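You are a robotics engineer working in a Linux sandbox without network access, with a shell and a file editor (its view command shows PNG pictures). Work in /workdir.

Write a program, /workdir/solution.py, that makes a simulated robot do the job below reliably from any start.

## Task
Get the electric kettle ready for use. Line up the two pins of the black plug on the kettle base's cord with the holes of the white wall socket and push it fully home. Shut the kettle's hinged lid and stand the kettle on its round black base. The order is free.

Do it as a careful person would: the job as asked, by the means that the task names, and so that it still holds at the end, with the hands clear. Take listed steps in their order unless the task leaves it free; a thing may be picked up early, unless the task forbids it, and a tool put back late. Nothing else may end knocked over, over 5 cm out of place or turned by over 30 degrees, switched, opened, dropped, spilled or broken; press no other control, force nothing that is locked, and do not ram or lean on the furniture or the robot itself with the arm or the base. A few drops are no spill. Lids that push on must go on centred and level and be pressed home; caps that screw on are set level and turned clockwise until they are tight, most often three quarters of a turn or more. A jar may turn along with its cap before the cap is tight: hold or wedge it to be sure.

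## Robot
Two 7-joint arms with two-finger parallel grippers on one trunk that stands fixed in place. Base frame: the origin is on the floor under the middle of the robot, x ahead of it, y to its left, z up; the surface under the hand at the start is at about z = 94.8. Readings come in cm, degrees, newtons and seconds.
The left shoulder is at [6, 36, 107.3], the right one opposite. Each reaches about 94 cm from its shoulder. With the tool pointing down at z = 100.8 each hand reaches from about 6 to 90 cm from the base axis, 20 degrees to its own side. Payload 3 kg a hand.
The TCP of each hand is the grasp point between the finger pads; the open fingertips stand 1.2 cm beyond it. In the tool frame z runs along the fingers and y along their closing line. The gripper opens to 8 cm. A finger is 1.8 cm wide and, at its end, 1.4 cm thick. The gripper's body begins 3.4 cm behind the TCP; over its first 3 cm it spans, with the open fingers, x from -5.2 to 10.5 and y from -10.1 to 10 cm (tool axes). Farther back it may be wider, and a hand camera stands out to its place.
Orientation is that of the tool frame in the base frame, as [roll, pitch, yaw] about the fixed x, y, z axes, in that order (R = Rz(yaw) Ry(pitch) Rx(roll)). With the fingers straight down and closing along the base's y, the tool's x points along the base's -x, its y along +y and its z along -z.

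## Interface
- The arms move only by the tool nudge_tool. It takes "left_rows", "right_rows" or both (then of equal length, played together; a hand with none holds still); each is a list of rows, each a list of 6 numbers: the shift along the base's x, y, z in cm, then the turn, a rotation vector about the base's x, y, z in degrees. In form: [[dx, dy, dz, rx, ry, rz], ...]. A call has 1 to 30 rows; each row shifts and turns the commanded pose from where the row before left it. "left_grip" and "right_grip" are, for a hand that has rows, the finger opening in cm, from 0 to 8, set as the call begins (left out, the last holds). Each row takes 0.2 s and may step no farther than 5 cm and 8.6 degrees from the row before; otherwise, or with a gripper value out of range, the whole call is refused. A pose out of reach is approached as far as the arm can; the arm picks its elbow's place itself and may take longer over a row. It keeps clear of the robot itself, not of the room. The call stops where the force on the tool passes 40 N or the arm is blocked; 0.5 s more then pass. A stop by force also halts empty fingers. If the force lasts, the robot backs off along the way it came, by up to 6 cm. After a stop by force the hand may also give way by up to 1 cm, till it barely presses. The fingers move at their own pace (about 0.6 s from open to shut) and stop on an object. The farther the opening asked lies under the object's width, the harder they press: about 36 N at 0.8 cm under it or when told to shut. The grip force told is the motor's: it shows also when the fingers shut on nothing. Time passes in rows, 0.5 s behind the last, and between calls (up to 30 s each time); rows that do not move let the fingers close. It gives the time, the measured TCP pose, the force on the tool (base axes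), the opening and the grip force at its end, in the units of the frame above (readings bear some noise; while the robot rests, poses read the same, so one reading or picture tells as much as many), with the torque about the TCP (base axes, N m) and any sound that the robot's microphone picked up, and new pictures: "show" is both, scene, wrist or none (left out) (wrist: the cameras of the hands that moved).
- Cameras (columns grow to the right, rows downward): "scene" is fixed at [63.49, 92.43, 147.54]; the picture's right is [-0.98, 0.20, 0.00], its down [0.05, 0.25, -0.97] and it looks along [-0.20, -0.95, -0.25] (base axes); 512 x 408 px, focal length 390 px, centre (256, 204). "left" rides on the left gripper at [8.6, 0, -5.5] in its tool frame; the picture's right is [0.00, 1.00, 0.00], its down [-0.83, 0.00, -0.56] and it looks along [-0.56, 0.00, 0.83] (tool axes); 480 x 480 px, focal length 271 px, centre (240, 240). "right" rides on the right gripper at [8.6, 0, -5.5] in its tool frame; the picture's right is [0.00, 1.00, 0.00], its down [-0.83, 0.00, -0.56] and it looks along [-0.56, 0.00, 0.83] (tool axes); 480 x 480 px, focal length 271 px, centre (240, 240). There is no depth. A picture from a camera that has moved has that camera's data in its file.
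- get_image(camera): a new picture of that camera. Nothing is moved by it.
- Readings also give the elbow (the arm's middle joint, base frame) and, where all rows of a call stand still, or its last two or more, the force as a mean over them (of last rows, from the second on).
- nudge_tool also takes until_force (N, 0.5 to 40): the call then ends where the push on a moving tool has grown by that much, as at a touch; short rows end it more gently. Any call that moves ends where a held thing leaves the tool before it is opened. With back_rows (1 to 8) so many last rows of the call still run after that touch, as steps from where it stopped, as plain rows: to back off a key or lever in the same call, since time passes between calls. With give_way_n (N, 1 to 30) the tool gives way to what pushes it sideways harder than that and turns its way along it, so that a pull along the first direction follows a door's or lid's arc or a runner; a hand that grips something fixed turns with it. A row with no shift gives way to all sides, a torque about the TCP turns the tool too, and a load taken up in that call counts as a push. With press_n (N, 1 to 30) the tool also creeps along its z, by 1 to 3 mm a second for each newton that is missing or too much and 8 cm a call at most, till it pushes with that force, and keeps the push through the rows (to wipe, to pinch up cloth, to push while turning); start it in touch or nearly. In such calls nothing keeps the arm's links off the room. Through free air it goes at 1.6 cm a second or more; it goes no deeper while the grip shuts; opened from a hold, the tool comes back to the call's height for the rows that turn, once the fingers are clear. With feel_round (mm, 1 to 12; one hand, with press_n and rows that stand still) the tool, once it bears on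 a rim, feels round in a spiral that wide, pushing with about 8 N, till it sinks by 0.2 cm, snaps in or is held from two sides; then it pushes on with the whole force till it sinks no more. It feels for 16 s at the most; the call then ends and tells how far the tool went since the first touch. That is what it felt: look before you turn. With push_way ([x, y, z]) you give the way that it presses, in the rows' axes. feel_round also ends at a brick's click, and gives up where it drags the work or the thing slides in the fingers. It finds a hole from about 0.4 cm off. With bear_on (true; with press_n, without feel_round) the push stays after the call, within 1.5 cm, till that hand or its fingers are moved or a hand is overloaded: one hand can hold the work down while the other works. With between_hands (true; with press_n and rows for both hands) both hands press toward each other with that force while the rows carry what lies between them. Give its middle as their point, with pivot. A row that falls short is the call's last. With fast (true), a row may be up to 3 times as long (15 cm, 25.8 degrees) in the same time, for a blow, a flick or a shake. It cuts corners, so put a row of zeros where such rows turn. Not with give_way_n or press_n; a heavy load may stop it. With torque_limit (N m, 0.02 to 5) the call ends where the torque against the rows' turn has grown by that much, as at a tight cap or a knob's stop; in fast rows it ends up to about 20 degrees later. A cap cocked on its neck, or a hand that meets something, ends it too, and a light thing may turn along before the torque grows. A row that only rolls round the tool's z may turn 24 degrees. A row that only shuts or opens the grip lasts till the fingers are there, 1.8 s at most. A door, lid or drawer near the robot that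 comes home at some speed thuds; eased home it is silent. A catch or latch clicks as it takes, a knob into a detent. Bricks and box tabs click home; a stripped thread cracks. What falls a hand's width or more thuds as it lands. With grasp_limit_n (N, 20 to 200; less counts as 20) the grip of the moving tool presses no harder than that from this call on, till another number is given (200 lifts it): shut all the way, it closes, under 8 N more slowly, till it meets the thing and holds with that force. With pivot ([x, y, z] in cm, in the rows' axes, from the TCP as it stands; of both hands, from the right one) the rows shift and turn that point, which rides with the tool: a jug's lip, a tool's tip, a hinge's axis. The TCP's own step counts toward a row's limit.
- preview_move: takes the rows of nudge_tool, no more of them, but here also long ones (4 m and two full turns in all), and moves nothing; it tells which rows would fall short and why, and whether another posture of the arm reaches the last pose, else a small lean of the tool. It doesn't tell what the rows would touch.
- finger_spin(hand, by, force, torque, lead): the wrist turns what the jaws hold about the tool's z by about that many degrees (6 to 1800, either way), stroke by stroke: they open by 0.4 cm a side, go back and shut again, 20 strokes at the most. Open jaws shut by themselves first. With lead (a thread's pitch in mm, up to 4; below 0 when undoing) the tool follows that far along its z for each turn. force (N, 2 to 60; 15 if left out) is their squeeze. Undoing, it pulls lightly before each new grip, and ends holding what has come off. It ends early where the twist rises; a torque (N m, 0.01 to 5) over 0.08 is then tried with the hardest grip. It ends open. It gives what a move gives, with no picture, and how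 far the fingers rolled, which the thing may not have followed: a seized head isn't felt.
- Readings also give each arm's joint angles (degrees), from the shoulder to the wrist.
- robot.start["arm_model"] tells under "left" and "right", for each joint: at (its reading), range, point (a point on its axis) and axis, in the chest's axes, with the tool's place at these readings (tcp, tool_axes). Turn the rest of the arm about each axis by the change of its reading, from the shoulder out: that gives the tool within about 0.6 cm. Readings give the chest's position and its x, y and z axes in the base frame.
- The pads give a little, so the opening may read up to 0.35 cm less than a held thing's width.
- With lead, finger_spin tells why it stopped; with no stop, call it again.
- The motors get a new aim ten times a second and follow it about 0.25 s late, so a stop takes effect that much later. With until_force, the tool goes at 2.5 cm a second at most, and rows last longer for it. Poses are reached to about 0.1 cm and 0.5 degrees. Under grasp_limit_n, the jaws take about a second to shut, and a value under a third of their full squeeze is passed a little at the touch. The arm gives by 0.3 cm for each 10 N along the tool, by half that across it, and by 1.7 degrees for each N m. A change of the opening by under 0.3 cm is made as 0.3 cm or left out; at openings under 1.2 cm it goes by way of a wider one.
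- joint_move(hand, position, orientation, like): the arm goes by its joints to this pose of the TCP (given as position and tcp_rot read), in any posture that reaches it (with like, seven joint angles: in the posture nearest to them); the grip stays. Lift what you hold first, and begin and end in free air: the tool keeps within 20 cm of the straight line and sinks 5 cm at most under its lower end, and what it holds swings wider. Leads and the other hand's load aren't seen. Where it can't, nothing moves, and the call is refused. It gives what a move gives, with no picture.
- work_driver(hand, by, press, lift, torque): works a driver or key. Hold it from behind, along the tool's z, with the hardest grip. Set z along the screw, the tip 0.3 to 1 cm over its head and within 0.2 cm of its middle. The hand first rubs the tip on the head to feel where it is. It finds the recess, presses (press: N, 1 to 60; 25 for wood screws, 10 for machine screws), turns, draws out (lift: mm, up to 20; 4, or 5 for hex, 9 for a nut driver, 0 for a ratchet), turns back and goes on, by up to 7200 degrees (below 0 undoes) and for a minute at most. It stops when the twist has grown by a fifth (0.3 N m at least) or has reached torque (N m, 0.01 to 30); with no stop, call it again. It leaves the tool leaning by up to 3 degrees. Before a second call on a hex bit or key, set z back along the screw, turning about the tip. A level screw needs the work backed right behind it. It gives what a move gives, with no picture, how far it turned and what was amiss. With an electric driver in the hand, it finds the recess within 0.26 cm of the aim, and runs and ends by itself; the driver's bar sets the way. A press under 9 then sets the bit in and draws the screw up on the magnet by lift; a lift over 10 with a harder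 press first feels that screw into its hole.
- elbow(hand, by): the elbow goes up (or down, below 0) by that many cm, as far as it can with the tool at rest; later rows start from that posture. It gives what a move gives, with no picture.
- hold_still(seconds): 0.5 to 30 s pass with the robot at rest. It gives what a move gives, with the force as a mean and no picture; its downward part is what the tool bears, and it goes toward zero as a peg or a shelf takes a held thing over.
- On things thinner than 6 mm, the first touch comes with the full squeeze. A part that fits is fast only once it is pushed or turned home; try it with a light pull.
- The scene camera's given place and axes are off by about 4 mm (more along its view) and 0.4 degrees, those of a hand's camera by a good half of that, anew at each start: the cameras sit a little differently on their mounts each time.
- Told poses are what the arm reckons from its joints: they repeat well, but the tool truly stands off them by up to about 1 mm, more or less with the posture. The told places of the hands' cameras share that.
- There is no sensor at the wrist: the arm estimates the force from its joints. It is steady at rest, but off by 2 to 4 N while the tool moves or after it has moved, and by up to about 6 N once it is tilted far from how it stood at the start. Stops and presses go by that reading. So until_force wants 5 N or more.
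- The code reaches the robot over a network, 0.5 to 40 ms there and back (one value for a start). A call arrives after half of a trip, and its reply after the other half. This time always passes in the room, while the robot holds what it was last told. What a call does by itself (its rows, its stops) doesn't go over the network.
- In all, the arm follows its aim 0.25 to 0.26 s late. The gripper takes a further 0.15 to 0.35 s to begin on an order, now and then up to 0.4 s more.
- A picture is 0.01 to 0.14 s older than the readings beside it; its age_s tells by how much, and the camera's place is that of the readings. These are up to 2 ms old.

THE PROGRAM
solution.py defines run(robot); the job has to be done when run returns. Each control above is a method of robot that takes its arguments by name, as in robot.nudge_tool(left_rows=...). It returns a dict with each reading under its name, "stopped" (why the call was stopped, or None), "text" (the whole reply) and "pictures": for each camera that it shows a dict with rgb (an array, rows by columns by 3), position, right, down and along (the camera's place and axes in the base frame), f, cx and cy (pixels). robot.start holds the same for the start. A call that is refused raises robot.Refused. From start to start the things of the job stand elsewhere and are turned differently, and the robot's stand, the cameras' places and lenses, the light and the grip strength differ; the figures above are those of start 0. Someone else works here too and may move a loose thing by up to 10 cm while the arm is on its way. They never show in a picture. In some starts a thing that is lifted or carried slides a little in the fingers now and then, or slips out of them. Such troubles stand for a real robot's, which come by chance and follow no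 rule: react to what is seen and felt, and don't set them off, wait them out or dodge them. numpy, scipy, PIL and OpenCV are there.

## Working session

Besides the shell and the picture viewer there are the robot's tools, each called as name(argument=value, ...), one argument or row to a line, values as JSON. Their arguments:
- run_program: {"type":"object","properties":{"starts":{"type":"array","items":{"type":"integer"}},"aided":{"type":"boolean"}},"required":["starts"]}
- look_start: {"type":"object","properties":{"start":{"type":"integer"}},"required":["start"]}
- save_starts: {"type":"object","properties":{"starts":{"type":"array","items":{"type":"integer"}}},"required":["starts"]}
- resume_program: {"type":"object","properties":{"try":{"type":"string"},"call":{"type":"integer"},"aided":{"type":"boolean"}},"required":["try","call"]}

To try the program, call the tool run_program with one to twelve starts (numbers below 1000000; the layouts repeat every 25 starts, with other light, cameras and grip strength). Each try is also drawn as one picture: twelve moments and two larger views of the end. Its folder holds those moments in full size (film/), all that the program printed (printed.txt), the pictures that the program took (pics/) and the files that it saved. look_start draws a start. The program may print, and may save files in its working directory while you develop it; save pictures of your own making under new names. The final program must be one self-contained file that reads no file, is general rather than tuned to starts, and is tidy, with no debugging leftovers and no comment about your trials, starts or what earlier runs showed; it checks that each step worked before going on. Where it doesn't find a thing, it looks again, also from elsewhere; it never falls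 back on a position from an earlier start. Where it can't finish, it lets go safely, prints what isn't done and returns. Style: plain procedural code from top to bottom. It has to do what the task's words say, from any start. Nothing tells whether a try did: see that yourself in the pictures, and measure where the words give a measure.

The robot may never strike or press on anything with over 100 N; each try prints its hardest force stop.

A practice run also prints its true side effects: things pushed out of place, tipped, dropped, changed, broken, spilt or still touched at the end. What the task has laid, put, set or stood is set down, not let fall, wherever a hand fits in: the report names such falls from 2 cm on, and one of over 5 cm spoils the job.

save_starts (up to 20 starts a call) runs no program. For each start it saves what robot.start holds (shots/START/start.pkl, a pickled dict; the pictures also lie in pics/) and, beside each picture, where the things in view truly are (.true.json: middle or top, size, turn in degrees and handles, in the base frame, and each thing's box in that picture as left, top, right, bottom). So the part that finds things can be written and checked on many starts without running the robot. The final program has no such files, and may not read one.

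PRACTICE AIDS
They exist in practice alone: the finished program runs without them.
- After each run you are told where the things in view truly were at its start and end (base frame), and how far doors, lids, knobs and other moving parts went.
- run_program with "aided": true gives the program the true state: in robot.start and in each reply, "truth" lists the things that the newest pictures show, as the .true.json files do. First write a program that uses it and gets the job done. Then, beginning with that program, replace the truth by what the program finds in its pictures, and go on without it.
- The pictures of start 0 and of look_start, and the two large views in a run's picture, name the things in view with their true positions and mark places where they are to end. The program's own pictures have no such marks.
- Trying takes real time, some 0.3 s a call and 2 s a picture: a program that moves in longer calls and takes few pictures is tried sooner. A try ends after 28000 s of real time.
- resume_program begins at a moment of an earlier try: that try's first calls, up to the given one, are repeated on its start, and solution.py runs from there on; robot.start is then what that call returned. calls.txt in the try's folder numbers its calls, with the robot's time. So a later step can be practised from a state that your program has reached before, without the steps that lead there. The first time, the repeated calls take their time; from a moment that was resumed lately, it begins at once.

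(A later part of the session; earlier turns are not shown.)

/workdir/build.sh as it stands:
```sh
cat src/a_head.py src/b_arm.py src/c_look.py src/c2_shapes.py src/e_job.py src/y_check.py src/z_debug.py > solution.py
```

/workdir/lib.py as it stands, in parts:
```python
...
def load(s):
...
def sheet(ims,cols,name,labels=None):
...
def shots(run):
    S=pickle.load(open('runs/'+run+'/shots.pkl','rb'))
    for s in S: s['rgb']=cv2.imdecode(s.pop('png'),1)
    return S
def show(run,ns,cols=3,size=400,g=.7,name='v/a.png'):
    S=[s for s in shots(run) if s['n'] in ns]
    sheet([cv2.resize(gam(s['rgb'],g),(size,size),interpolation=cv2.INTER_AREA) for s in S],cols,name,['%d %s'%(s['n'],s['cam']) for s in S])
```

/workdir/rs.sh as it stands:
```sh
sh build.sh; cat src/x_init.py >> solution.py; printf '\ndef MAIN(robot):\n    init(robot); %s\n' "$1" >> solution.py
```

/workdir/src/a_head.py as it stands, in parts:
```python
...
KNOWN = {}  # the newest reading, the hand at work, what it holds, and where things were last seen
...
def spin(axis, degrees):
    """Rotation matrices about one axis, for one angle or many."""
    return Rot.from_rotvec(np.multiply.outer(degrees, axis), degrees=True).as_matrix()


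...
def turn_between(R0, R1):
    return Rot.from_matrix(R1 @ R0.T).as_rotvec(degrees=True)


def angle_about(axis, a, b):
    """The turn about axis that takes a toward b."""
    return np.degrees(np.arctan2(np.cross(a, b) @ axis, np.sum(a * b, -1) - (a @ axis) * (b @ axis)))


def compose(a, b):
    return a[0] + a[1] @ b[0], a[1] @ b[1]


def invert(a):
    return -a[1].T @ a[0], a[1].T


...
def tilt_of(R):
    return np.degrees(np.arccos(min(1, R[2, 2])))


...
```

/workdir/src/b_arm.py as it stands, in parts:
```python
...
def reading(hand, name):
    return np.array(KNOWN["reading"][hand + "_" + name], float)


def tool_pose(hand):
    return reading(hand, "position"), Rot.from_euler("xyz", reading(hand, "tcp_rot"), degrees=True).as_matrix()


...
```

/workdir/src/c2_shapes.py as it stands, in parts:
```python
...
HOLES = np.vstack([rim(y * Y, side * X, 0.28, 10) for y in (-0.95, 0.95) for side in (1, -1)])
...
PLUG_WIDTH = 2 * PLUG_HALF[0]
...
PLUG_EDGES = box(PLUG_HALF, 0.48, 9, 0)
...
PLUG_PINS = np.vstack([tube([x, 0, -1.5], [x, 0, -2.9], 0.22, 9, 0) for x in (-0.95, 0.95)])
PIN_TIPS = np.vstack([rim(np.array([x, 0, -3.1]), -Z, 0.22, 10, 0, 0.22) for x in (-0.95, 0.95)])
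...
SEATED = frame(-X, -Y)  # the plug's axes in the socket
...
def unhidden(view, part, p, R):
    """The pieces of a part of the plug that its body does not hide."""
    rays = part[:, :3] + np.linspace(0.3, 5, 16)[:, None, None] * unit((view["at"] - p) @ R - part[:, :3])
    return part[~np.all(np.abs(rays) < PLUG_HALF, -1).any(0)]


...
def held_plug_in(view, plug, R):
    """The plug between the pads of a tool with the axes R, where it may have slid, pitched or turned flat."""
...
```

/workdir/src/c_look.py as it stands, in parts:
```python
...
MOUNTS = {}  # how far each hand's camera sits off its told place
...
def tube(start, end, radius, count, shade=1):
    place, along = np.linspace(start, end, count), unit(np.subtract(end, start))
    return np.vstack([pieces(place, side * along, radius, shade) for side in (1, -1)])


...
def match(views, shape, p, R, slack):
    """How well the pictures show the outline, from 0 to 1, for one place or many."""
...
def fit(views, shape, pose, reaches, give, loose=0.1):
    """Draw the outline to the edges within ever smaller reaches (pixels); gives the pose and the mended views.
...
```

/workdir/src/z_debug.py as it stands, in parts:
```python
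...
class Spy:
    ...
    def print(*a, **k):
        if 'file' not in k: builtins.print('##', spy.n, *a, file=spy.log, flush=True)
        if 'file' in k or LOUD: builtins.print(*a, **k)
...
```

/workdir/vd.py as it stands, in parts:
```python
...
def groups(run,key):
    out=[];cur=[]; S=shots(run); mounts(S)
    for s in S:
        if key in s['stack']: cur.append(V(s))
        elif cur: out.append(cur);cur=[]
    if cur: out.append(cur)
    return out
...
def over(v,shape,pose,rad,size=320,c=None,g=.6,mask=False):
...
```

```bash
cd /workdir && python -c "
import lib
lib.show('034_start574',[57,62,68,91,98,129,131,135,137,140,143,146],4,380)
"; grep '^##' runs/034_start574/log.txt | cut -c1-200 | sed -n 1,60p; grep -A12 '## 101 FEEL' runs/034_start574/log.txt | cut -c1-200 | head -14
```

```text
## 64 plug total [0.79 0.58] up [-0.03 -0.04  1.  ]
## 91 plug_before_socket 0.5970025276536022 0.9998941421508789 [ 0.1  -0.07 -0.06]
## 100 went [ 0.28 -0.04  0.02] [-1.2 -0.3 -1.9]
## 101 FEEL clock: 183.9
## 116 TROUBLE plug_in the pins did not go into the holes
## 126 plug_gap 0.11754027775355748 [-1.48 -0.01  0.02] [-1.52 -5.54 -5.93]
## 146 plug total [0.49 0.42] up [-0.14 -0.36  0.92]
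## 154 plug total [0.39 0.39] up [ 0.85 -0.33  0.41]
## 164 plug total [0.46 0.41] up [0.58 0.04 0.81]
## 174 plug total [0.3  0.28] up [-0.05  0.65  0.76]
## 174 TROUBLE plug_in the plug is not to be seen
## 182 plug_gap 0.12095516522725423 [-1.04 -0.02 -0.09] [ -6.88 -10.21  -2.42]
## 199 plug total [0.43 0.38] up [0.37 0.04 0.93]
## 208 plug total [0.56 0.54] up [-0.27 -0.42  0.87]
## 217 plug total [0.51 0.5 ] up [-0.25 -0.09  0.96]
## 227 plug total [0.36 0.35] up [-0.14  0.88  0.46]
## 237 plug total [0.27 0.25] up [-0.78  0.04  0.62]
## 237 TROUBLE plug_in the plug is not to be seen
## 245 plug_gap 0.08215686366671608 [-0.67 -0.13 -0.17] [-10.93  -3.72  -1.53]
## 262 plug total [0.39 0.38] up [-0.1   0.71  0.7 ]
## 271 plug total [0.49 0.48] up [ 0.35 -0.07  0.94]
## 280 plug total [0.53 0.51] up [-0.16 -0.02  0.99]
## 290 plug total [0.35 0.27] up [ 0.11 -0.86  0.49]
## 290 TROUBLE plug_in the plug is not to be seen
## 298 plug_gap 0.08101350012279691 [-0.75 -0.12 -0.22] [-11.92  -2.04  -1.46]
## 318 plug total [0.48 0.38] up [-0.12 -0.36  0.93]
## 326 plug total [0.52 0.47] up [-0.2  -0.05  0.98]
## 336 plug total [0.43 0.4 ] up [ 0.31 -0.41  0.86]
## 346 plug total [0.44 0.38] up [0.81 0.17 0.56]
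## 346 TROUBLE plug_in the plug is not to be seen
## 348 Not done: plugging in (the plug is not to be seen).
## 454 seated 0.6989760596451893 [ 0.2   0.13 -0.06] 0.2894690156861518 0.1099153001283862
## 460 plug_gap 0.11668369656517392 [-1.5   0.01  0.1 ] [ -8.58 -11.78  -8.12]
## 460 TROUBLE stand_back the plug is not to be seen in the socket
## 468 plug_gap 0.12323767344156901 [-1.43 -0.1   0.24] [ -7.3  -12.07  -8.22]
## 468 TROUBLE stand_back the plug is not to be seen in the socket
## 476 plug_gap 0.1190845875512986 [-1.3   0.05  0.1 ] [ -8.51 -11.59  -8.39]
## 476 TROUBLE stand_back the plug is not to be seen in the socket
## 484 plug_gap 0.12132576533726282 [-1.38 -0.03  0.16] [ -8.42 -12.17  -8.31]
## 484 TROUBLE stand_back the plug is not to be seen in the socket
## 492 plug_gap 0.11509019079662507 [-1.36 -0.04  0.16] [ -7.42 -10.5   -7.12]
## 492 TROUBLE stand_back the plug is not to be seen in the socket
## 494 Not done: keeping the plug in (the plug is not to be seen in the socket).
## 101 FEEL clock: 183.9
left_position: [40.42, 60.09, 139.29]
left_tcp_rot: [179.9, -0.2, -144.8]
left_force: [0.4, 0.4, 2.0]
left_mean force: [0.19, 0.38, 1.84]
left_torque: [-0.16, 0.09, 0.03]
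left_grip_width: 7.99
left_grip_force: 0.1
left_joint angles: [2.0, -18.1, -27.1, 86.7, -8.7, 109.5, 8.3]
left_elbow
102 185.4 plug_in>fetch_plug>glide r [89.33, -22.02, 103.82] [-5, 44, 15, 74, -107, 10, -79] F [-0.8, -2.3, 0.8] M [0.08, 0.1, 0.02] w 3.56   
103 186.5 plug_in>fetch_plug>follow>take_posture r [88.66, -21.75, 103.64] [-7, 43, 19, 76, -119, 13, -69] F [0.0, -2.4, -0.6] M [0.17, 0.11, 0.01] w 3.56   
104 187.4 plug_in>fetch_plug>follow>take_posture r [87.92, -21.54, 103.52] [-12, 43, 26, 79, -129, 17, -63] F [-0.5, -1.1, -1.0] M [-0.13, -0.04, -0.02] w 3.56   
```

View /workdir/v/a.png

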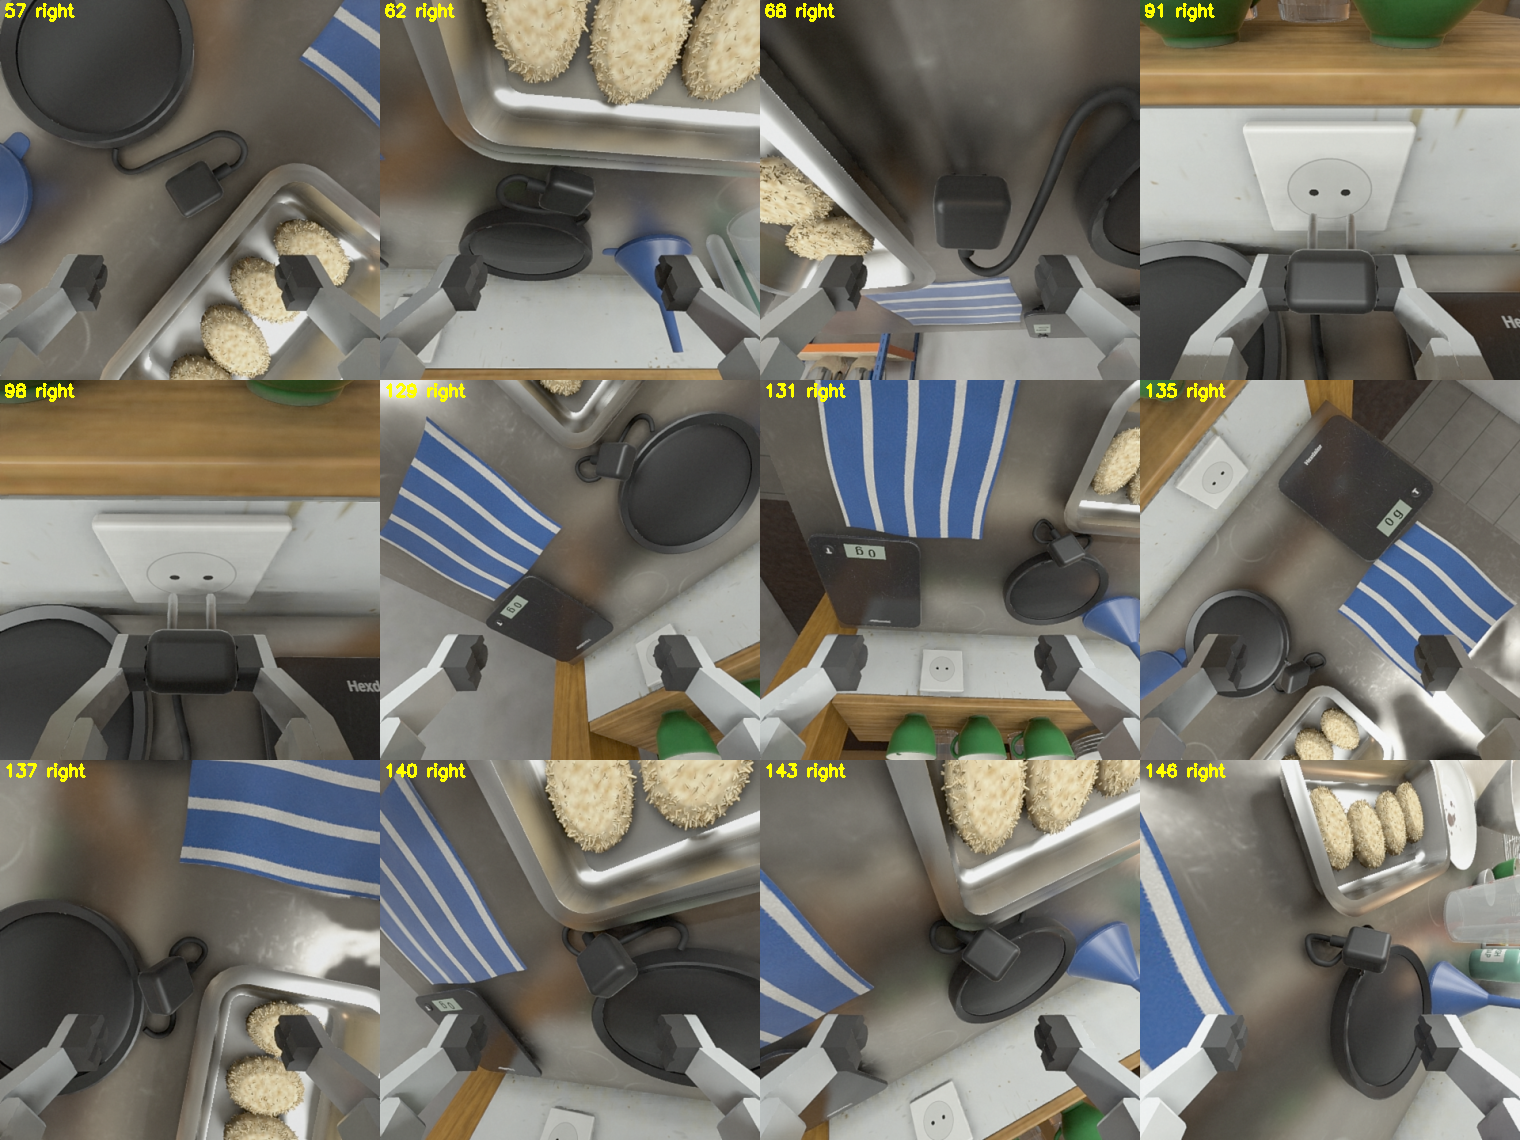

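```bash
cd /workdir && sed -n 99,103p runs/034_start574/calls.txt | cut -c1-600; cat src/x_init.py src/y_check.py; grep -l FEEL runs/*/log.txt | while read f; do echo $f; n=$(grep '^##.*FEEL' $f | awk '{print $2}'); for k in $n; do awk -v a=$((k-2)) -v b=$k '($1>=a && $1<=b && $1 ~ /^[0-9]+$/)' $f | sed -E 's/^([0-9]+) [0-9.]+ [a-z_>]+ r /\1 /; s/, /,/g' | cut -c1-110; done; done
```

```text
99 165.2 s nudge_tool
100 167.0 s nudge_tool
101 183.9 s nudge_tool
102 185.4 s nudge_tool
103 186.5 s joint_move

def init(robot,hand='right'):
    warnings.filterwarnings("ignore", "Gimbal lock")
    KNOWN.update({"reading": robot.start, "sounds": "", "hand": hand, "held": None, "doubted": None, "socket": None, "lid open": False})
    d=dict(robot.start,left_tcp_rot=[180,0,180],right_tcp_rot=[180,0,180])
    KNOWN['kettle']=(np.array([30,5,COUNTER]),np.eye(3))
    for h in HANDS: ARMS[h]=build_arm(d,h)
    for h in HANDS:
        sh=ARMS[h]['point'][0]; o=heading(35*np.sign(sh[1])); 
        ARMS[h]['aside']=plan(h,[(sh+42*o+32*Z,frame(-Z,-o))])[1][0]
    rest(robot,hand,1,show='both')
    KNOWN['kettle']=_tk(); KNOWN['socket']=np.array(_T('wall socket')['centre'])-1.1*X; KNOWN['base']=np.array(_T('kettle base','top')['top'])
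    for h in HANDS:
        if reading(h,'grip_width')>7.5: measure_mount(prepare(rest(robot,h,show='wrist')['pictures'][h],h,True),h)


# ---- dev: compare with the truth
HELP = False
def _T(name,key='centre'): return TRUTH.get(name+key)
def _tk():
    k=_T('kettle'); at=np.array(k['centre'])-3.15*heading(k['yaw']); at[2]=k['foot_top_z'][0]; return at,spin(Z,k['yaw'])
def _tp():
    t=_T('kettle plug'); return np.array(t['centre'])+.95*Z,spin(Z,t['yaw'])
def _wrap(name,after):
    f=globals()[name]
    def g(*a,**k):
        r=f(*a,**k)
        if TRUTH:
            x=after(r,*a)
            if x is not None and HELP: print('HELPED',name); return x
        return r
    globals()[name]=g
def _e(p,t): return np.round(p[0]-t[0],1),np.round(turn_between(t[1],p[1])@t[1])
def _fk(r,*a):
    e=_e(KNOWN['kettle'],_tk()); w=KNOWN['lid open']!=(_T('kettle lid')['now']>10)
    if w or norm(e[0])>.3 or norm(e[1])>2: print('E kettle',*e,'LID WRONG' if w else '')
def _sp(r,*a):
    d=[round(norm(p-_tp()[0])) for p in r[:4]]
    if not d or d[0]>2: print('E spot',d)
def _pl(r,*a): print('E plug %.2f'%r[0],*_e(r[1],_tp()),_T('kettle plug')['tilt'])
def _ba(r,*a):
    t=np.array(_T('kettle base','top')['top'])
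    if norm(r[1]-t)>.3 or r[0]<.55: print('E base %.2f'%r[0],(r[1]-t).round(1))
def _so(r,*a):
    t=np.array(_T('wall socket')['centre'])-1.1*X
    if norm(r[1]-t)>.3 or r[0]<.8: print('E socket %.2f'%r[0],(r[1]-t).round(1))
def _pb(r,*a):
    p=compose(tool_pose('right'),r[0]); t=np.array(_T('wall socket')['centre'])-1.1*X
    print('E inhand',(p[0]-.95*p[1][:,2]-_T('kettle plug')['centre']-(r[1]-t)).round(1),turn_between(SEATED,p[1]).round(0),_T('kettle plug')['tilt'])
for n,f in dict(find_kettle=_fk,spot_plug=_sp,plug_in_views=_pl,base_in=_ba,socket_in=_so,plug_before_socket=_pb).items(): _wrap(n,f)
runs/010_start0/log.txt
84 [91.4,-16.52,103.73] [-4,51,25,67,-138,23,-56] F [5.4,-0.3,3.1] M [0.32,0.06,-0.11] w 3.57  stopped in row 
85 [91.39,-16.52,103.72] [-4,51,25,67,-138,23,-56] F [4.5,-0.6,4.6] M [0.31,0.01,-0.1] w 3.57   plug[92.8,-16.
86 [91.91,-16.54,103.73] [-3,52,23,65,-137,21,-57] F [1.6,0.0,2.9] M [0.32,-0.22,-0.14] w 3.57  stopped in row
runs/015_start24/log.txt
142 [90.21,-21.46,104.47] [-11,47,26,73,-98,14,-95] F [-1.7,-1.4,-0.7] M [-0.29,-0.13,0.26] w 3.58   plug[91.5
143 [91.32,-21.55,104.32] [-11,50,27,70,-93,15,-102] F [-1.7,0.0,-3.3] M [-0.2,0.05,0.22] w 3.58  stopped in r
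144 [91.68,-21.65,104.37] [-12,51,27,69,-89,13,-107] F [-3.2,0.8,-0.4] M [-0.25,0.01,0.2] w 3.58  stopped in r
runs/025_start119/log.txt
137 [94.72,-27.0,103.85] [-30,72,64,62,-43,21,-201] F [-0.8,0.5,-3.0] M [0.28,-0.16,0.29] w 4.2   
138 [95.77,-26.99,103.86] [-28,75,65,57,-42,23,-204] F [0.2,1.5,-2.7] M [0.27,-0.27,0.1] w 4.2  stopped in row
139 [95.92,-26.99,103.85] [-27,74,64,56,-41,24,-204] F [-3.8,0.5,-0.8] M [0.21,-0.15,-0.07] w 4.2  stopped in 
runs/025_start124/log.txt
99 [90.21,-21.51,104.47] [-22,52,44,74,-93,25,-112] F [-0.6,-1.6,-1.1] M [0.17,0.26,0.02] w 3.58   
100 [91.11,-21.52,104.51] [-21,54,44,72,-91,25,-114] F [-1.2,-0.5,0.1] M [0.21,0.15,-0.04] w 3.58  stopped in 
101 [91.75,-21.57,104.5] [-19,55,43,70,-90,25,-115] F [-1.4,-0.1,-0.7] M [-0.17,-0.05,-0.06] w 3.57  stopped i
runs/032_start424/log.txt
105 [90.33,-21.44,104.57] [-14,48,33,74,-66,23,-128] F [0.4,0.5,-1.7] M [-0.21,-0.31,-0.04] w 3.56   plug[91.4
106 [90.86,-21.37,104.52] [-14,49,33,72,-66,24,-130] F [-0.9,-0.1,-1.0] M [-0.18,-0.09,0.02] w 3.56  stopped i
107 [91.38,-21.49,104.88] [-14,50,34,70,-64,25,-132] F [-0.5,0.3,-2.0] M [-0.22,-0.33,0.03] w 3.56  stopped in
runs/033_start419/log.txt
128 [94.78,-27.07,103.65] [-30,72,62,62,-39,20,-204] F [0.6,0.9,1.5] M [-0.19,0.37,0.28] w 4.22   plug[96.4,-2
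129 [95.79,-27.07,103.7] [-27,74,63,57,-38,22,-207] F [1.8,-0.1,1.6] M [0.06,0.18,0.19] w 4.22  stopped in row
130 [95.93,-27.05,103.57] [-26,72,60,56,-39,24,-206] F [-7.3,2.1,-2.1] M [0.38,0.39,0.37] w 4.22   plug[97.5,-
runs/034_start574/log.txt
99 [90.27,-21.44,104.43] [-6,46,18,71,-104,10,-84] F [-4.9,0.0,-2.3] M [-0.27,-0.26,-0.07] w 3.56   
100 [90.58,-21.48,104.48] [-6,47,18,70,-104,10,-85] F [-1.2,-0.3,-1.9] M [-0.13,-0.04,-0.07] w 3.56  stopped i
101 [91.04,-21.48,103.96] [-5,48,16,69,-100,10,-88] F [-7.7,2.4,0.0] M [-0.31,0.08,0.18] w 3.56   
```

```bash
cd /workdir && sh rs.sh "print('T', _T('kettle plug'), _T('wall socket'), tool_pose('right'), _T('kettle base','top')); import builtins; builtins.print(open('log.txt').read()[-900:])"
```

```text
(no output)
```

resume_program(
  try="034_start574",
  call=98,
  aided=true,
)

```text
start 574: the program ran to its end; ended at 164 s after 2 calls; force stops 0; side effects: kettle base plug is still touched; picture: runs/035_start574/film.png
truly, at the start (base frame, cm): kettle plug middle [68.3, -0.6, 96.9], turned -18.0 degrees; wall socket middle [95.2, -21.5, 103.6], turned -90.0 degrees; kettle lid middle [31.0, -2.4, 120.4], turned to 81.8 degrees (shut 0.0, open 82.0); kettle middle [32.1, -4.2, 104.6], turned 119.0 degrees; kettle base top [83.7, -4.8, 96.5], turned 94.0 degrees; kettle switch middle [39.4, 2.5, 97.0], turned to 0.0 degrees (shut 0.0, open 14.0)
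truly, at the end (base frame, cm): kettle plug middle [90.7, -21.5, 103.9], turned -90.0 degrees; wall socket middle [95.2, -21.5, 103.6], turned -90.0 degrees; kettle lid middle [33.4, -6.7, 114.7], turned to -0.0 degrees (shut 0.0, open 82.0); kettle middle [32.1, -4.2, 104.6], turned 119.0 degrees; kettle base top [86.0, -9.7, 96.5], turned -147.0 degrees; kettle base cord middle [88.2, -21.2, 98.2]; kettle base middle [86.0, -9.7, 95.9], turned -147.0 degrees; teacup middle [102.0, -27.0, 113.1], turned -40.0 degrees; teacup middle [102.0, -14.5, 113.1], turned -50.0 degrees; kitchen scale middle [80.0, -35.0, 95.7], turned -90.0 degrees; teacup middle [102.0, -2.0, 113.1], turned -60.0 degrees; tumbler middle [113.0, -20.0, 114.6], turned -90.0 degrees; kitchen scale tare button middle [71.4, -40.5, 96.7], slid to -0.0 (shut 0.0, open 0.2); tumbler middle [113.0, -10.5, 114.6], turned -90.0 degrees; tumbler middle [113.0, -1.0, 114.6], turned -90.0 degrees; dish cloth middle [58.2, -27.2, 94.9], its own corners [[47.8, -16.3, 95.1], [47.2, -37.0, 94.9], [68.1, -37.7, 94.9], [68.6, -17.0, 94.9]], 100% lying open
truly, parts that move: kettle lid turns from 0 (shut) to 82 (open) degrees: 81.8 at the start, -0 to 81.8 on the way, -0 at the end; kettle switch turns from 0 (shut) to 14 (open) degrees: 0 at the start, 0 to 0 on the way, 0 at the end; soap pump slides from 0 (shut) to 14 (open) mm: -0 at the start, -0 to -0 on the way, -0 at the end; spray bottle trigger turns from 0 (shut) to 20 (open) degrees: -0 at the start, -0 to -0 on the way, -0 at the end; kitchen scale tare button slides from 0 (shut) to 2 (open) mm: -0 at the start, -0 to -0 on the way, -0 at the end
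 -4.2, 104.6]/119.0/0
1 163.4 MAIN>init r [89.26, -21.49, 104.49] [-6, 44, 17, 74, -107, 11, -81] F [-4.2, 0.3, -2.4] M [-0.14, -0.14, -0.06] w 3.56   plug[90.7, -21.5, 103.9]/-90.0/101 ttle[32.1, -4.2, 104.6]/119.0/0
2 164.3 MAIN>init l [40.43, 60.09, 139.3] [2, -18, -27, 87, -9, 110, 8] F [-0.4, 1.2, 2.2] M [-0.07, 0.07, 0.12] w 7.99   plug[90.7, -21.5, 103.9]/-90.0/101 ttle[32.1, -4.2, 104.6]/119.0/0
## 2 T {'name': 'kettle plug', 'centre': [90.7, -21.5, 103.9], 'size': [3.6, 4.0, 4.3], 'yaw': -90.0, 'tilt': 101, 'foot_top_z': [101.5, 106.2]} {'name': 'wall socket', 'centre': [95.2, -21.5, 103.6], 'size': [8.4, 8.4, 2.2], 'yaw': -90.0, 'tilt': 90, 'foot_top_z': [99.4, 107.8]} (array([ 89.26, -21.49, 104.49]), array([[ 0.43,  0.01,  0.9 ],
       [ 0.  , -1.  ,  0.01],
       [ 0.9 , -0.  , -0.43]])) {'name': 'kettle base', 'top': [86.0, -9.7, 96.5], 'size': [2.0, 2.0], 'yaw': -147.0}
```

```bash
cd /workdir && cat tp6.py; ls -t *.py | head; cat common.py | head -40
```

```text
from tp4 import *
M.print=lambda *a:globals().update(LAST=a)
for run,c,views in data():
    if len(sys.argv)>1 and run<sys.argv[1]: continue
    T=views[-1]['truth']['kettle plugcentre']; t0=time.time()
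    if T['centre'][2]>99: continue
    s,(p,R)=plug_in_views(views,c,(4,4)); m=LAST[1]
    good=norm(p-.95*R[:,2]-T['centre'])<.5 and abs(tilt_of(R)-T['tilt'])<8 and abs(wrap(azimuth_of(R[:,0])-T['yaw']))<20
    f=[plug_in_views(views,c+8*heading(a+views[0]['n']),(4,4)) for a in (0,180)]
    print(run[1:3],run[9:],views[0]['n'],T['tilt'],'' if good else 'BAD',m,np.array([x[0] for x in f if norm(x[1][0]-p)>1.5]),end=' | ')
print(time.time()-t0)
solution.py
force.py
final.py
t10.py
t9.py
t8.py
tp6.py
tp5.py
tp4.py
mkpl.py
import numpy as np, cv2, pickle, time
from scipy.spatial.transform import Rotation as Rot
S={}
def unit(v):
    v=np.asarray(v,float); return v/np.linalg.norm(v)
def keep(r):
    S['r']=r; return r
def pose(h):
    r=S['r']; return np.array(r[h+'_position'],float),Rot.from_euler('xyz',r[h+'_tcp_rot'],degrees=True).as_matrix()
def frame(z,x):
    z=unit(z); x=np.asarray(x,float); x=unit(x-z*(x@z)); return np.stack([x,np.cross(z,x),z],1)
def move(robot,h,p,R=None,step=4.,turn=8.,grip=None,**kw):
    p0,R0=pose(h)
    if R is None: R=R0
    d=np.asarray(p,float)-p0; w=Rot.from_matrix(R@R0.T).as_rotvec(degrees=True)
    n=max(1,int(np.ceil(max(np.linalg.norm(d)/step,np.linalg.norm(w)/turn))))
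    row=[float(v) for v in np.r_[d,w]/n]
    while n>0:
        k=min(n,30); n-=k
        a={h+'_rows':[row]*k}
        if grip is not None: a[h+'_grip']=grip
        r=keep(robot.nudge_tool(**a,**kw))
        if r['stopped']: print('STOP',r['stopped']); break
    p1,R1=pose(h)
    print('move',h,np.round(p,1),'err',np.round(p1-p,2),np.round(np.degrees(Rot.from_matrix(R@R1.T).magnitude()),1),'F',r[h+'_force'],np.round(r[h+'_joint angles']).astype(int)) if S.get('v') else 0
    return r
CAMP=np.array([8.6,0,-5.5]); CAMR=np.array([[0,1,0],[-.8277,0,-.5612],[-.5612,0,.8277]]).T
def campose(eye,target,down):
    a=unit(np.asarray(target,float)-eye); d=np.asarray(down,float); d=unit(d-a*(d@a)); r=np.cross(d,a)
    R=np.stack([r,d,a],1)@CAMR.T
    return np.asarray(eye,float)-R@CAMP,R
def truth(r,name,key='centre'):
    for t in r['truth']['things'] if isinstance(r['truth'],dict) else r['truth']:
        if t['name']==name and key in t: return t
def still(robot,h,n=2,grip=None,**kw):
    a={h+'_rows':[[0]*6]*n}
    if grip is not None: a[h+'_grip']=grip
    return keep(robot.nudge_tool(**a,**kw))
def tr(robot,cam='scene',names=('kettle',)):
    r=robot.get_image(camera=cam)
```

```bash
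cd /workdir && cat t10.py; echo ----; cat t9.py; echo ----; cat tp4.py; echo; cat dbg.py | head -40; grep -l held_plug_in *.py
```

```text
from vd import *
ims=[]; M.print=lambda *a:None
for r,n in (('024_start18',135),('023_start14',173),('023_start16',140),('024_start7',176)):
  for g in groups(r,'kettle_grasp'):
    for v in g:
        if v['n']==n:
            L=[]; of=M.first_of
            def ff(x): y=of(x); L.append(y); return y
            M.first_of=ff; M.snap=lambda *a:v; KNOWN['reading']=v['reading']
            try: kettle_grasp(None,'right')
            except Trouble: pass
            M.first_of=of; pose=L[-1][1]; print(L[-1][0],(pose[0]-tool_pose('right')[0])@pose[1],pose[1][2]*57,v['truth']['kettlecentre']['tilt'])
            im=np.ascontiguousarray(gam(v['rgb'],.7)); sh=KETTLE_CLOSE-np.pad(BRACED[0],(0,11))
            P,D,ok=outline(v,sh,*pose)
            for q in project(v,P[ok]): cv2.circle(im,tuple(int(x) for x in q),2,(255,0,0),-1)
            ims.append(cv2.resize(im,(360,360),interpolation=cv2.INTER_AREA))
sheet(ims,4,'v/a.png')
----
from vd import *
import glob
from multiprocessing import Pool
def f(r):
    out=[]; sc=[]
    of=M.first_of
    def ff(x):
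        y=of(x); L.append(y); return y
    for g in groups(r[5:],'kettle_grasp'):
        for v in g:
            L=[]; M.first_of=ff; M.print=lambda *a:None
            M.snap=lambda *a:v; KNOWN['reading']=v['reading']
            try: kettle_grasp(None,'right'); e=''
            except Trouble: e='T'
            M.first_of=of
            d=norm(L[-1][1][0]-tool_pose('right')[0]); sc.append(L[-1][0])
            if e or d>.3: out.append('%d %.2f d%.1f%s'%(v['n'],L[-1][0],d,e))
    return '%s min %.2f %s'%(r[14:],min(sc or [0]),' | '.join(out))
print(' ; '.join(Pool(2).imap(f,sorted(glob.glob('runs/02[234]*')+glob.glob('runs/01[45]*')))))
----
from vd import *
import sys
def data():
    for f in sorted(glob.glob('v/pl_*.pkl')):
        for run,c,g in pickle.load(open(f,'rb')):
            for v in g: v['light']=v['light'].astype(np.float32); v['rgb']=cv2.imdecode(v['rgb'],1)
            yield run,c,g
def unhidden(view, shape, p, R):
    rays = shape[:, :3] + np.linspace(0.3, 5, 16)[:, None, None] * unit((view["at"] - p) @ R - shape[:, :3])
    return shape[~np.all(np.abs(rays) < [1.8, 2.0, 1.15], -1).any(0)]
def evid(views,shape,pose,slack):
    parts=[unhidden(v,shape,*pose) for v in views]
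    return sum(len(s)*match([v],s,*pose,slack) for v,s in zip(views,parts) if len(s))/len(shape)/len(views),sum(map(len,parts))/len(shape)/len(views)
if __name__=='__main__':
  OUT=[]
  for run,c,views in data():
    T=views[-1]['truth']['kettle plugcentre']; found=[]
    if T['centre'][2]>99: continue
    for p in best_places(views, PLUG_LUMP, np.append(c[:2], COUNTER + 2.7), (5,5), 0.6, 5):
        for yaw in range(0, 180, 30):
            for lean in (0 * X, X, -X, Y, -Y):
                pose, seen = fit(views, PLUG_BODY, (p, spin(Z, yaw) @ spin(lean, 50)), (9, 6, 4, 3, 2), [2, 2, 2, 30, 30, 30])
                found.append((match(seen, PLUG_BODY, *pose, 0.15), pose))
    found.sort(key=lambda e:-e[0]); H=[]
    for s,pose in found:
        if len(H)<4 and all(abs(pose[1][:,2]@h[1][:,2])<.93 for h in H): H.append(pose)
    F=[]
    for p,R in H:
        for turned in R @ np.concatenate([spin(Z, np.arange(0, 360, 90)) @ spin(X, flip) for flip in (0, 180)]):
            pose, seen = fit(views, PLUG, (p, turned), (4, 3, 2), [1, 1, 1, 10, 10, 10]); p2,R2=pose; u=R2[2]
            low=p2[2]-max(np.abs(u)@[1.77,1.96,1.15],3.1*u[2]+.95*abs(u[0]))-COUNTER
            good=norm(p2-.95*R2[:,2]-T['centre'])<.5 and abs(tilt_of(R2)-T['tilt'])<8 and abs(wrap(azimuth_of(R2[:,0])-T['yaw']))<20
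            F.append([good,match(seen,PLUG_BODY,*pose,.15),*evid(seen,PLUG_STUB,pose,.15),*evid(seen,PLUG_PINS,pose,.12),low,u[2],match(seen,PLUG_BODY*np.r_[np.ones(13),0],*pose,.1)])
    OUT.append((run,views[0]['n'],T['tilt'],np.array(F)))
  pickle.dump(OUT,open('v/feat.pkl','wb'))

import warnings; warnings.simplefilter('ignore')
from lib import *
from solution import *
import solution as M
np.set_printoptions(precision=1,suppress=True,linewidth=170)
def setup(n):
    d,T=load(n); d=dict(d)
    KNOWN.update({"reading": d, "sounds": "", "hand": None, "held": None, "socket": None, "lid open": False})
    k=T['kettle']; at=np.array(k['centre'])-3.15*heading(k['yaw']); at[2]=COUNTER
    KNOWN['kettle']=at,spin(Z,k['yaw'])
    for h in HANDS: ARMS[h]=build_arm(d,h)
    for h in HANDS:
        sh=ARMS[h]['point'][0]; o=heading(35*np.sign(sh[1])); 
        ARMS[h]['aside']=d[h+'_joint angles']=plan(h,[(sh+42*o+32*Z,frame(-Z,-o))])[1][0]
    KNOWN['socket']=np.array(T['wall socket']['centre'])-1.1*X
    KNOWN['base']=np.array(T['kettle base top']['top'])
    t=T['kettle plug']
    return d,T,(np.array(t['centre'])+.95*Z,spin(Z,t['yaw']))
def why(h,poses,at_kettle=False):
    out=[]
    for p,R in poses:
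        q=postures(ARMS[h],p,R)
        out.append('%d:%.0f/%.1f'%(len(q),strain(h,q,at_kettle).min(),clearance(h,q,at_kettle).max()) if len(q) else '-')
    return ' '.join(out)
solution.py
t5.py
```

```bash
cd /workdir && cat vd.py; echo ----; cat t5.py; ls runs | wc -l; grep -c 'E inhand' runs/*/log.txt | grep -v ':0' | wc -l
```

```text
import warnings; warnings.simplefilter('ignore')
from lib import *
from solution import *
import solution as M, time
np.set_printoptions(precision=2,suppress=True,linewidth=170)
def V(s):
    KNOWN['reading']=s['reading']; KNOWN['held']=s['cam']!='scene' and 1.5<s['reading'][s['cam']+'_grip_width']<4.1; v=prepare(s,s['cam'],KNOWN['held']); v['rgb']=s['rgb']; v['n']=s['n']; v['truth']=s['truth']; v['reading']=s['reading']; return v
def mounts(S):
    MOUNTS.clear()
    for s in S:
        if s['n']==0 and s['cam'] in HANDS:
            KNOWN['reading']=s['reading']; measure_mount(prepare(s,s['cam'],True),s['cam'])
def groups(run,key):
    out=[];cur=[]; S=shots(run); mounts(S)
    for s in S:
        if key in s['stack']: cur.append(V(s))
        elif cur: out.append(cur);cur=[]
    if cur: out.append(cur)
    return out
def tk(T):
    k=T.get('kettlecentre') or T['kettle']; at=np.array(k['centre'])-3.15*heading(k['yaw']); at[2]=k['foot_top_z'][0]; return at,spin(Z,k['yaw'])
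def tp(T):
    t=T.get('kettle plugcentre') or T['kettle plug']; return np.array(t['centre'])+.95*Z,spin(Z,t['yaw'])
def over(v,shape,pose,rad,size=320,c=None,g=.6,mask=False):
    c=pose[0] if c is None else c
    u=project(v,c); r=rad*v['f']/norm(c-v['at'])
    rgb=v['rgb'].copy()
    if mask: rgb[np.isnan(v['light']),1]=0
    im=np.ascontiguousarray(crop(rgb,u[0]+.5,u[1]+.5,r,size,g))
    if shape is not None:
        P,D,ok=outline(v,shape,*pose)
        for q,s in zip(project(v,P[ok]),shape[ok,13]):
            cv2.circle(im,tuple(int(x) for x in np.round(((q-u)*size/2/r+size/2-.5)*4)),5,(255,0,0) if s>0 else (0,255,0),-1,cv2.LINE_AA,2)
    return im
----
from vd import *
ims=[]
for run in ('009_start1','009_start2','009_start13'):
  for v in groups(run,'plug_in_hand')[0]:
    S=np.array(v['truth']['wall socketcentre']['centre'])-1.1*X
    so=fit([v], HOLES, (S, np.eye(3)), (14, 10, 6, 4, 2, 2), [1, 1, 1, 0.01, 0.01, 0.01], 0.001)[0]
    t=(np.array(v['truth']['kettle plugcentre']['centre'])-.95*X,SEATED); t0=time.time(); sc,q=held_plug_in(v,t)
    print('%.2f'%sc,q[0]-.95*q[1][:,2]-.95*X-t[0]-(so[0]-S),turn_between(t[1],q[1]),v['truth']['kettle plugcentre']['tilt'],time.time()-t0)
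  ims.append(over(v,PLUG_CLOSE,q,3.6,560,mask=True))
sheet(ims,3,'v/a.png')
97
36
```

```bash
cd /workdir && sh build.sh && cat > th.py <<'E'
from vd import *
M.print=lambda *a:None
g=groups('034_start574','plug_before_socket')[0]
S=np.array([94.1,-21.5,103.6]); ims=[]
held=None
for v in g:
    KNOWN['reading']=v['reading']; tool=tool_pose('right')
    if held is None: held=compose(invert(tool),(S-5*X,SEATED))
    sc,q=held_plug_in(v,compose(tool,held),tool[1]); held=compose(invert(tool),q)
    print(sc,q[0]-.95*q[1][:,2],tilt_of(q[1]),q[0]-3.1*q[1][:,2],held[0])
    sh=np.vstack([PLUG_EDGES, unhidden(v, PLUG_PINS, *q), unhidden(v, PIN_TIPS, *q)])
    ims.append(over(v,sh,q,3.8,500,c=q[0]-q[1][:,2]))
R=spin(Y,-11)@SEATED; t=(np.array([90.7,-21.5,103.9])+.95*R[:,2],R)
sh=np.vstack([PLUG_EDGES, unhidden(v, PLUG_PINS, *t), unhidden(v, PIN_TIPS, *t)])
ims.append(over(v,sh,t,3.8,500,c=q[0]-q[1][:,2])); print(tilt_of(R),compose(invert(tool),t)[0])
t2=fit([v],sh,t,(8,6,4,3,2,2),[0.5, 0.2, 0.5, 0.3, 6, 0.3],.001)[0]; print(match([v],sh,*t2,.035),t2[0]-t[0],tilt_of(t2[1]))
sheet(ims,3,'v/a.png')
E
python th.py
```

```text
0.5973660395545625 [ 89.89 -21.7  102.74] 105.02638697609704 [ 91.97 -21.72 103.3 ] [-0.89  0.14  0.61]
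0.6698987670173456 [ 90.38 -21.67 103.35] 89.45166040499457 [ 92.53 -21.66 103.33] [-0.95  0.19  0.61]
101.0 [-0.48  0.03  0.77]
0.6331797905688016 [-0.11 -0.15 -0.15] 100.76242761168697
```

View /workdir/v/a.png

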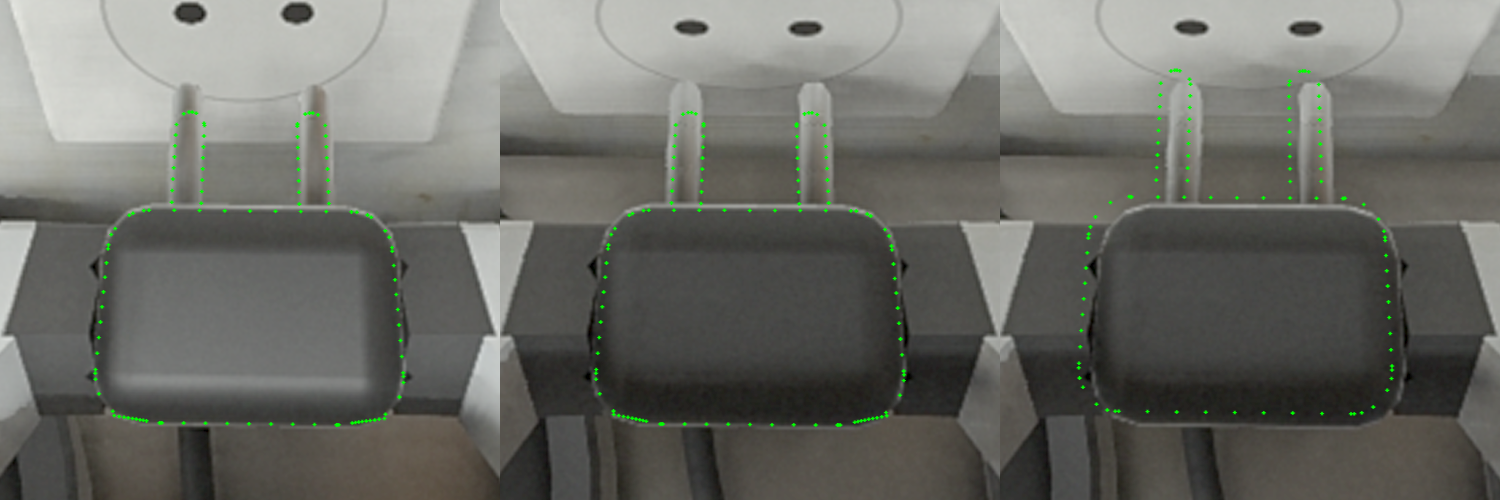

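```bash
cd /workdir && cat > mkh.py <<'E'
from vd import *
M.print=lambda *a:None
D=[]
for r in sorted(glob.glob('runs/*')):
    if not os.path.exists(r+'/shots.pkl'): continue
    r=r[5:]
    try: G=groups(r,'plug_before_socket')
    except Exception as e: print(r,e); continue
    for g in G:
        for v in g: v['light']=v['light'].astype(np.float16); v['rgb']=cv2.imencode('.png',v['rgb'])[1]
        D.append((r,g,bool(MOUNTS.get('right') is not None)))
pickle.dump(D,open('v/held.pkl','wb')); print(len(D),sum(bool(g[0]['truth']) for _,g,_ in D),sum(m for *_,m in D))
E
time python mkh.py
```

```text
64 36 63
real	0m28.628s
user	0m26.181s
sys	0m2.165s
```

```bash
cd /workdir && cat > th2.py <<'E'
from vd import *
from multiprocessing import Pool
M.print=lambda *a:None
BEY = np.vstack([tube([x, 0, -3.3], [x, 0, -3.6], 0.22, 4, 0) for x in (-0.95, 0.95)])
END = np.vstack([tube([x, 0, -2.6], [x, 0, -2.9], 0.22, 4, 0) for x in (-0.95, 0.95)])
def cands(view,plug,R):
    found = []
    flat = spin(plug[1][:, 1], angle_about(plug[1][:, 1], plug[1][:, 0], R[:, 1])) @ plug[1]
    askew = reading(view["camera"], "grip_width") > PLUG_WIDTH + 0.2
    give = [0.5, 0.3, 0.5, 2, 6, 5] if askew else [0.5, 0.2, 0.5, 0.3, 6, 0.3]
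    for off in np.random.default_rng(0).normal(size=(300, 5)) * np.linspace(0.2, 2.4, 300)[:, None]:
        rolled = plug[1] @ spin(Y, 6 * off[4]) if askew else flat
        guess = plug[0] + R @ (off[:3] * [0.25, 0.06, 0.25]), spin(R[:, 1], 9 * off[3]) @ rolled
        pins,tips=unhidden(view, PLUG_PINS, *guess), unhidden(view, PIN_TIPS, *guess)
        shape = np.vstack([PLUG_EDGES, pins,tips])
        pose = fit([view], shape, guess, (8, 6, 4, 3, 2, 2), give, 0.001)[0]
        odd = (norm(pose[0] - plug[0]) / 6) ** 2 + (norm(turn_between(rolled, pose[1])) / 120) ** 2
        found.append(([match([view], s, *pose, 0.035) if len(s) else 0 for s in (shape,PLUG_EDGES,pins,tips,END,BEY)]+[odd], pose))
    return found
def f(e):
    r,g,_=e; out=[]
    if r=='034_start574':
        g=g[:2]; T0={'wall socketcentre':{'centre':[95.2,-21.5,103.6]},'kettle plugcentre':{'centre':[90.7,-21.5,103.9],'tilt':101,'yaw':-90}}
        g[1]['truth']=T0
    held=None
    for v in g[:2]:
        v['light']=v['light'].astype(np.float32); KNOWN['reading']=v['reading']; tool=tool_pose('right')
        T=v['truth']
        if T: S=np.array(T['wall socketcentre']['centre'])-1.1*X
        elif held is None: S=tool[0]+5.44*X
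        if held is None: held=compose(invert(tool),(tool[0]+.44*X,SEATED))
        C=cands(v,compose(tool,held),tool[1])
        so=fit([v], HOLES, (S, np.eye(3)), (14, 10, 6, 4, 2, 2), [0.3, 1, 1, 0.01, 0.01, 0.01], 0.001)[0][0]
        if T:
            t=T['kettle plugcentre']; R=spin(Z,t['yaw']+90)@spin(Y,90-t['tilt'])@SEATED; tip=np.array(t['centre'])-2.15*R[:,2]+so-S; tl=t['tilt']
        else: tip=tool[0]+3.54*X; tl=90
        out.append((r,v['n'],bool(T),float(reading('right','grip_width')),np.array([c[0] for c in C]),np.array([np.r_[p-3.1*R[:,2]-tip,tilt_of(R)-tl] for _,(p,R) in C])))
    return out
if __name__=='__main__':
    D=pickle.load(open('v/held.pkl','rb'))
    pickle.dump(sum(Pool(2).map(f,D),[]),open('v/heldc.pkl','wb'))
E
time python th2.py; cat > th3.py <<'E'
import pickle,numpy as np
np.set_printoptions(precision=2,suppress=True,linewidth=170)
D=pickle.load(open('v/heldc.pkl','rb'))
for w in ([1,0,0,0,0,0,-1],[1,0,0,0,0,-.1,-1],[1,0,0,0,0,-.2,-1],[1,0,0,0,.1,-.1,-1],[1,0,0,0,.2,-.2,-1],[1,0,0,0,.3,-.3,-1],[1,0,0,.1,.2,-.2,-1],[1,0,0,0,.5,-.5,-1]):
    E=[(r,n,e[np.nanargmax(F@w)]) for r,n,t,wd,F,e in D if t]
    a=np.array([x[2] for x in E]); print(w,'mean',a.mean(0),'sd',a.std(0),len(a))
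    print('    ',' | '.join('%s/%d %s'%(r[1:3]+r[9:].rjust(4,'_'),n,e) for r,n,e in E if abs(e[2]-a[:,2].mean())>.28 or abs(e[3])>6))
E
python th3.py
```

```text
[1, 0, 0, 0, 0, 0, -1] mean [-0.01  0.01 -0.15 -1.82] sd [0.11 0.05 0.28 5.69] 72
     10__24/107 [ -0.62  -0.12  -1.61 -34.86] | 10__24/109 [ -0.42  -0.05  -1.42 -29.86] | 15__24/134 [ 0.04  0.04 -0.53 -6.25] | 32_424/93 [-0.03  0.01 -0.57 -8.41] | 32_424/99 [-0.21  0.02 -0.25 -7.42] | 33_424/131 [-0.23 -0.02  0.25 -4.17] | 34_574/98 [ -0.23  -0.03  -0.74 -11.55]
[1, 0, 0, 0, 0, -0.1, -1] mean [-0.01  0.01 -0.14 -1.69] sd [0.11 0.05 0.28 5.66] 72
     10__24/107 [ -0.62  -0.12  -1.61 -34.86] | 10__24/109 [ -0.42  -0.05  -1.42 -29.86] | 15__24/134 [ 0.04  0.04 -0.53 -6.25] | 32_424/93 [-0.03  0.01 -0.57 -8.41] | 32_424/99 [-0.05 -0.03  0.18  0.36] | 33_424/131 [-0.23 -0.02  0.25 -4.17] | 34_574/98 [ -0.23  -0.03  -0.74 -11.55]
[1, 0, 0, 0, 0, -0.2, -1] mean [-0.01  0.01 -0.13 -1.53] sd [0.1  0.05 0.27 5.54] 72
     10__24/107 [ -0.62  -0.12  -1.61 -34.86] | 10__24/109 [ -0.42  -0.05  -1.42 -29.86] | 15__24/134 [ 0.04  0.04 -0.53 -6.25] | 32_424/93 [-0.03  0.01 -0.57 -8.41] | 32_424/99 [-0.05 -0.03  0.18  0.36] | 33_424/131 [-0.23 -0.02  0.25 -4.17]
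[1, 0, 0, 0, 0.1, -0.1, -1] mean [-0.01  0.01 -0.12 -1.52] sd [0.1  0.05 0.27 5.55] 72
     10__24/107 [ -0.62  -0.12  -1.61 -34.86] | 10__24/109 [ -0.42  -0.05  -1.42 -29.86] | 15__24/134 [ 0.04  0.04 -0.53 -6.25] | 32_424/93 [-0.03  0.01 -0.57 -8.41] | 32_424/99 [-0.05 -0.03  0.18  0.36] | 33_424/125 [-0.09 -0.09 -0.4  -6.1 ] | 33_424/131 [-0.23 -0.02  0.25 -4.17]
[1, 0, 0, 0, 0.2, -0.2, -1] mean [-0.01  0.01 -0.1  -1.1 ] sd [0.09 0.05 0.22 4.39] 72
     10__24/107 [ -0.62  -0.12  -1.61 -34.86] | 32_424/93 [-0.03  0.01 -0.57 -8.41] | 33_424/125 [-0.09 -0.09 -0.4  -6.1 ] | 33_424/131 [-0.23 -0.02  0.25 -4.17]
[1, 0, 0, 0, 0.3, -0.3, -1] mean [-0.01  0.02 -0.09 -1.11] sd [0.09 0.05 0.22 4.38] 72
     10__24/107 [ -0.62  -0.12  -1.61 -34.86] | 32_424/93 [-0.03  0.01 -0.57 -8.41] | 33_424/125 [-0.09 -0.09 -0.4  -6.1 ] | 33_424/131 [-0.23 -0.02  0.25 -4.17]
[1, 0, 0, 0.1, 0.2, -0.2, -1] mean [-0.    0.01 -0.09 -0.94] sd [0.09 0.05 0.22 4.41] 72
     10__24/107 [ -0.62  -0.12  -1.61 -34.86] | 32_424/93 [-0.03  0.01 -0.57 -8.41] | 33_424/125 [-0.09 -0.09 -0.4  -6.1 ]
[1, 0, 0, 0, 0.5, -0.5, -1] mean [-0.01  0.01 -0.09 -1.14] sd [0.08 0.04 0.17 3.39] 72
     10__24/107 [ -0.5   -0.09  -1.02 -25.79] | 32_424/93 [-0.03  0.01 -0.57 -8.41] | 33_424/125 [-0.09 -0.09 -0.4  -6.1 ] | 33_424/131 [-0.23 -0.02  0.25 -4.17]
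real	1m54.643s
user	3m36.522s
sys	0m0.381s
```

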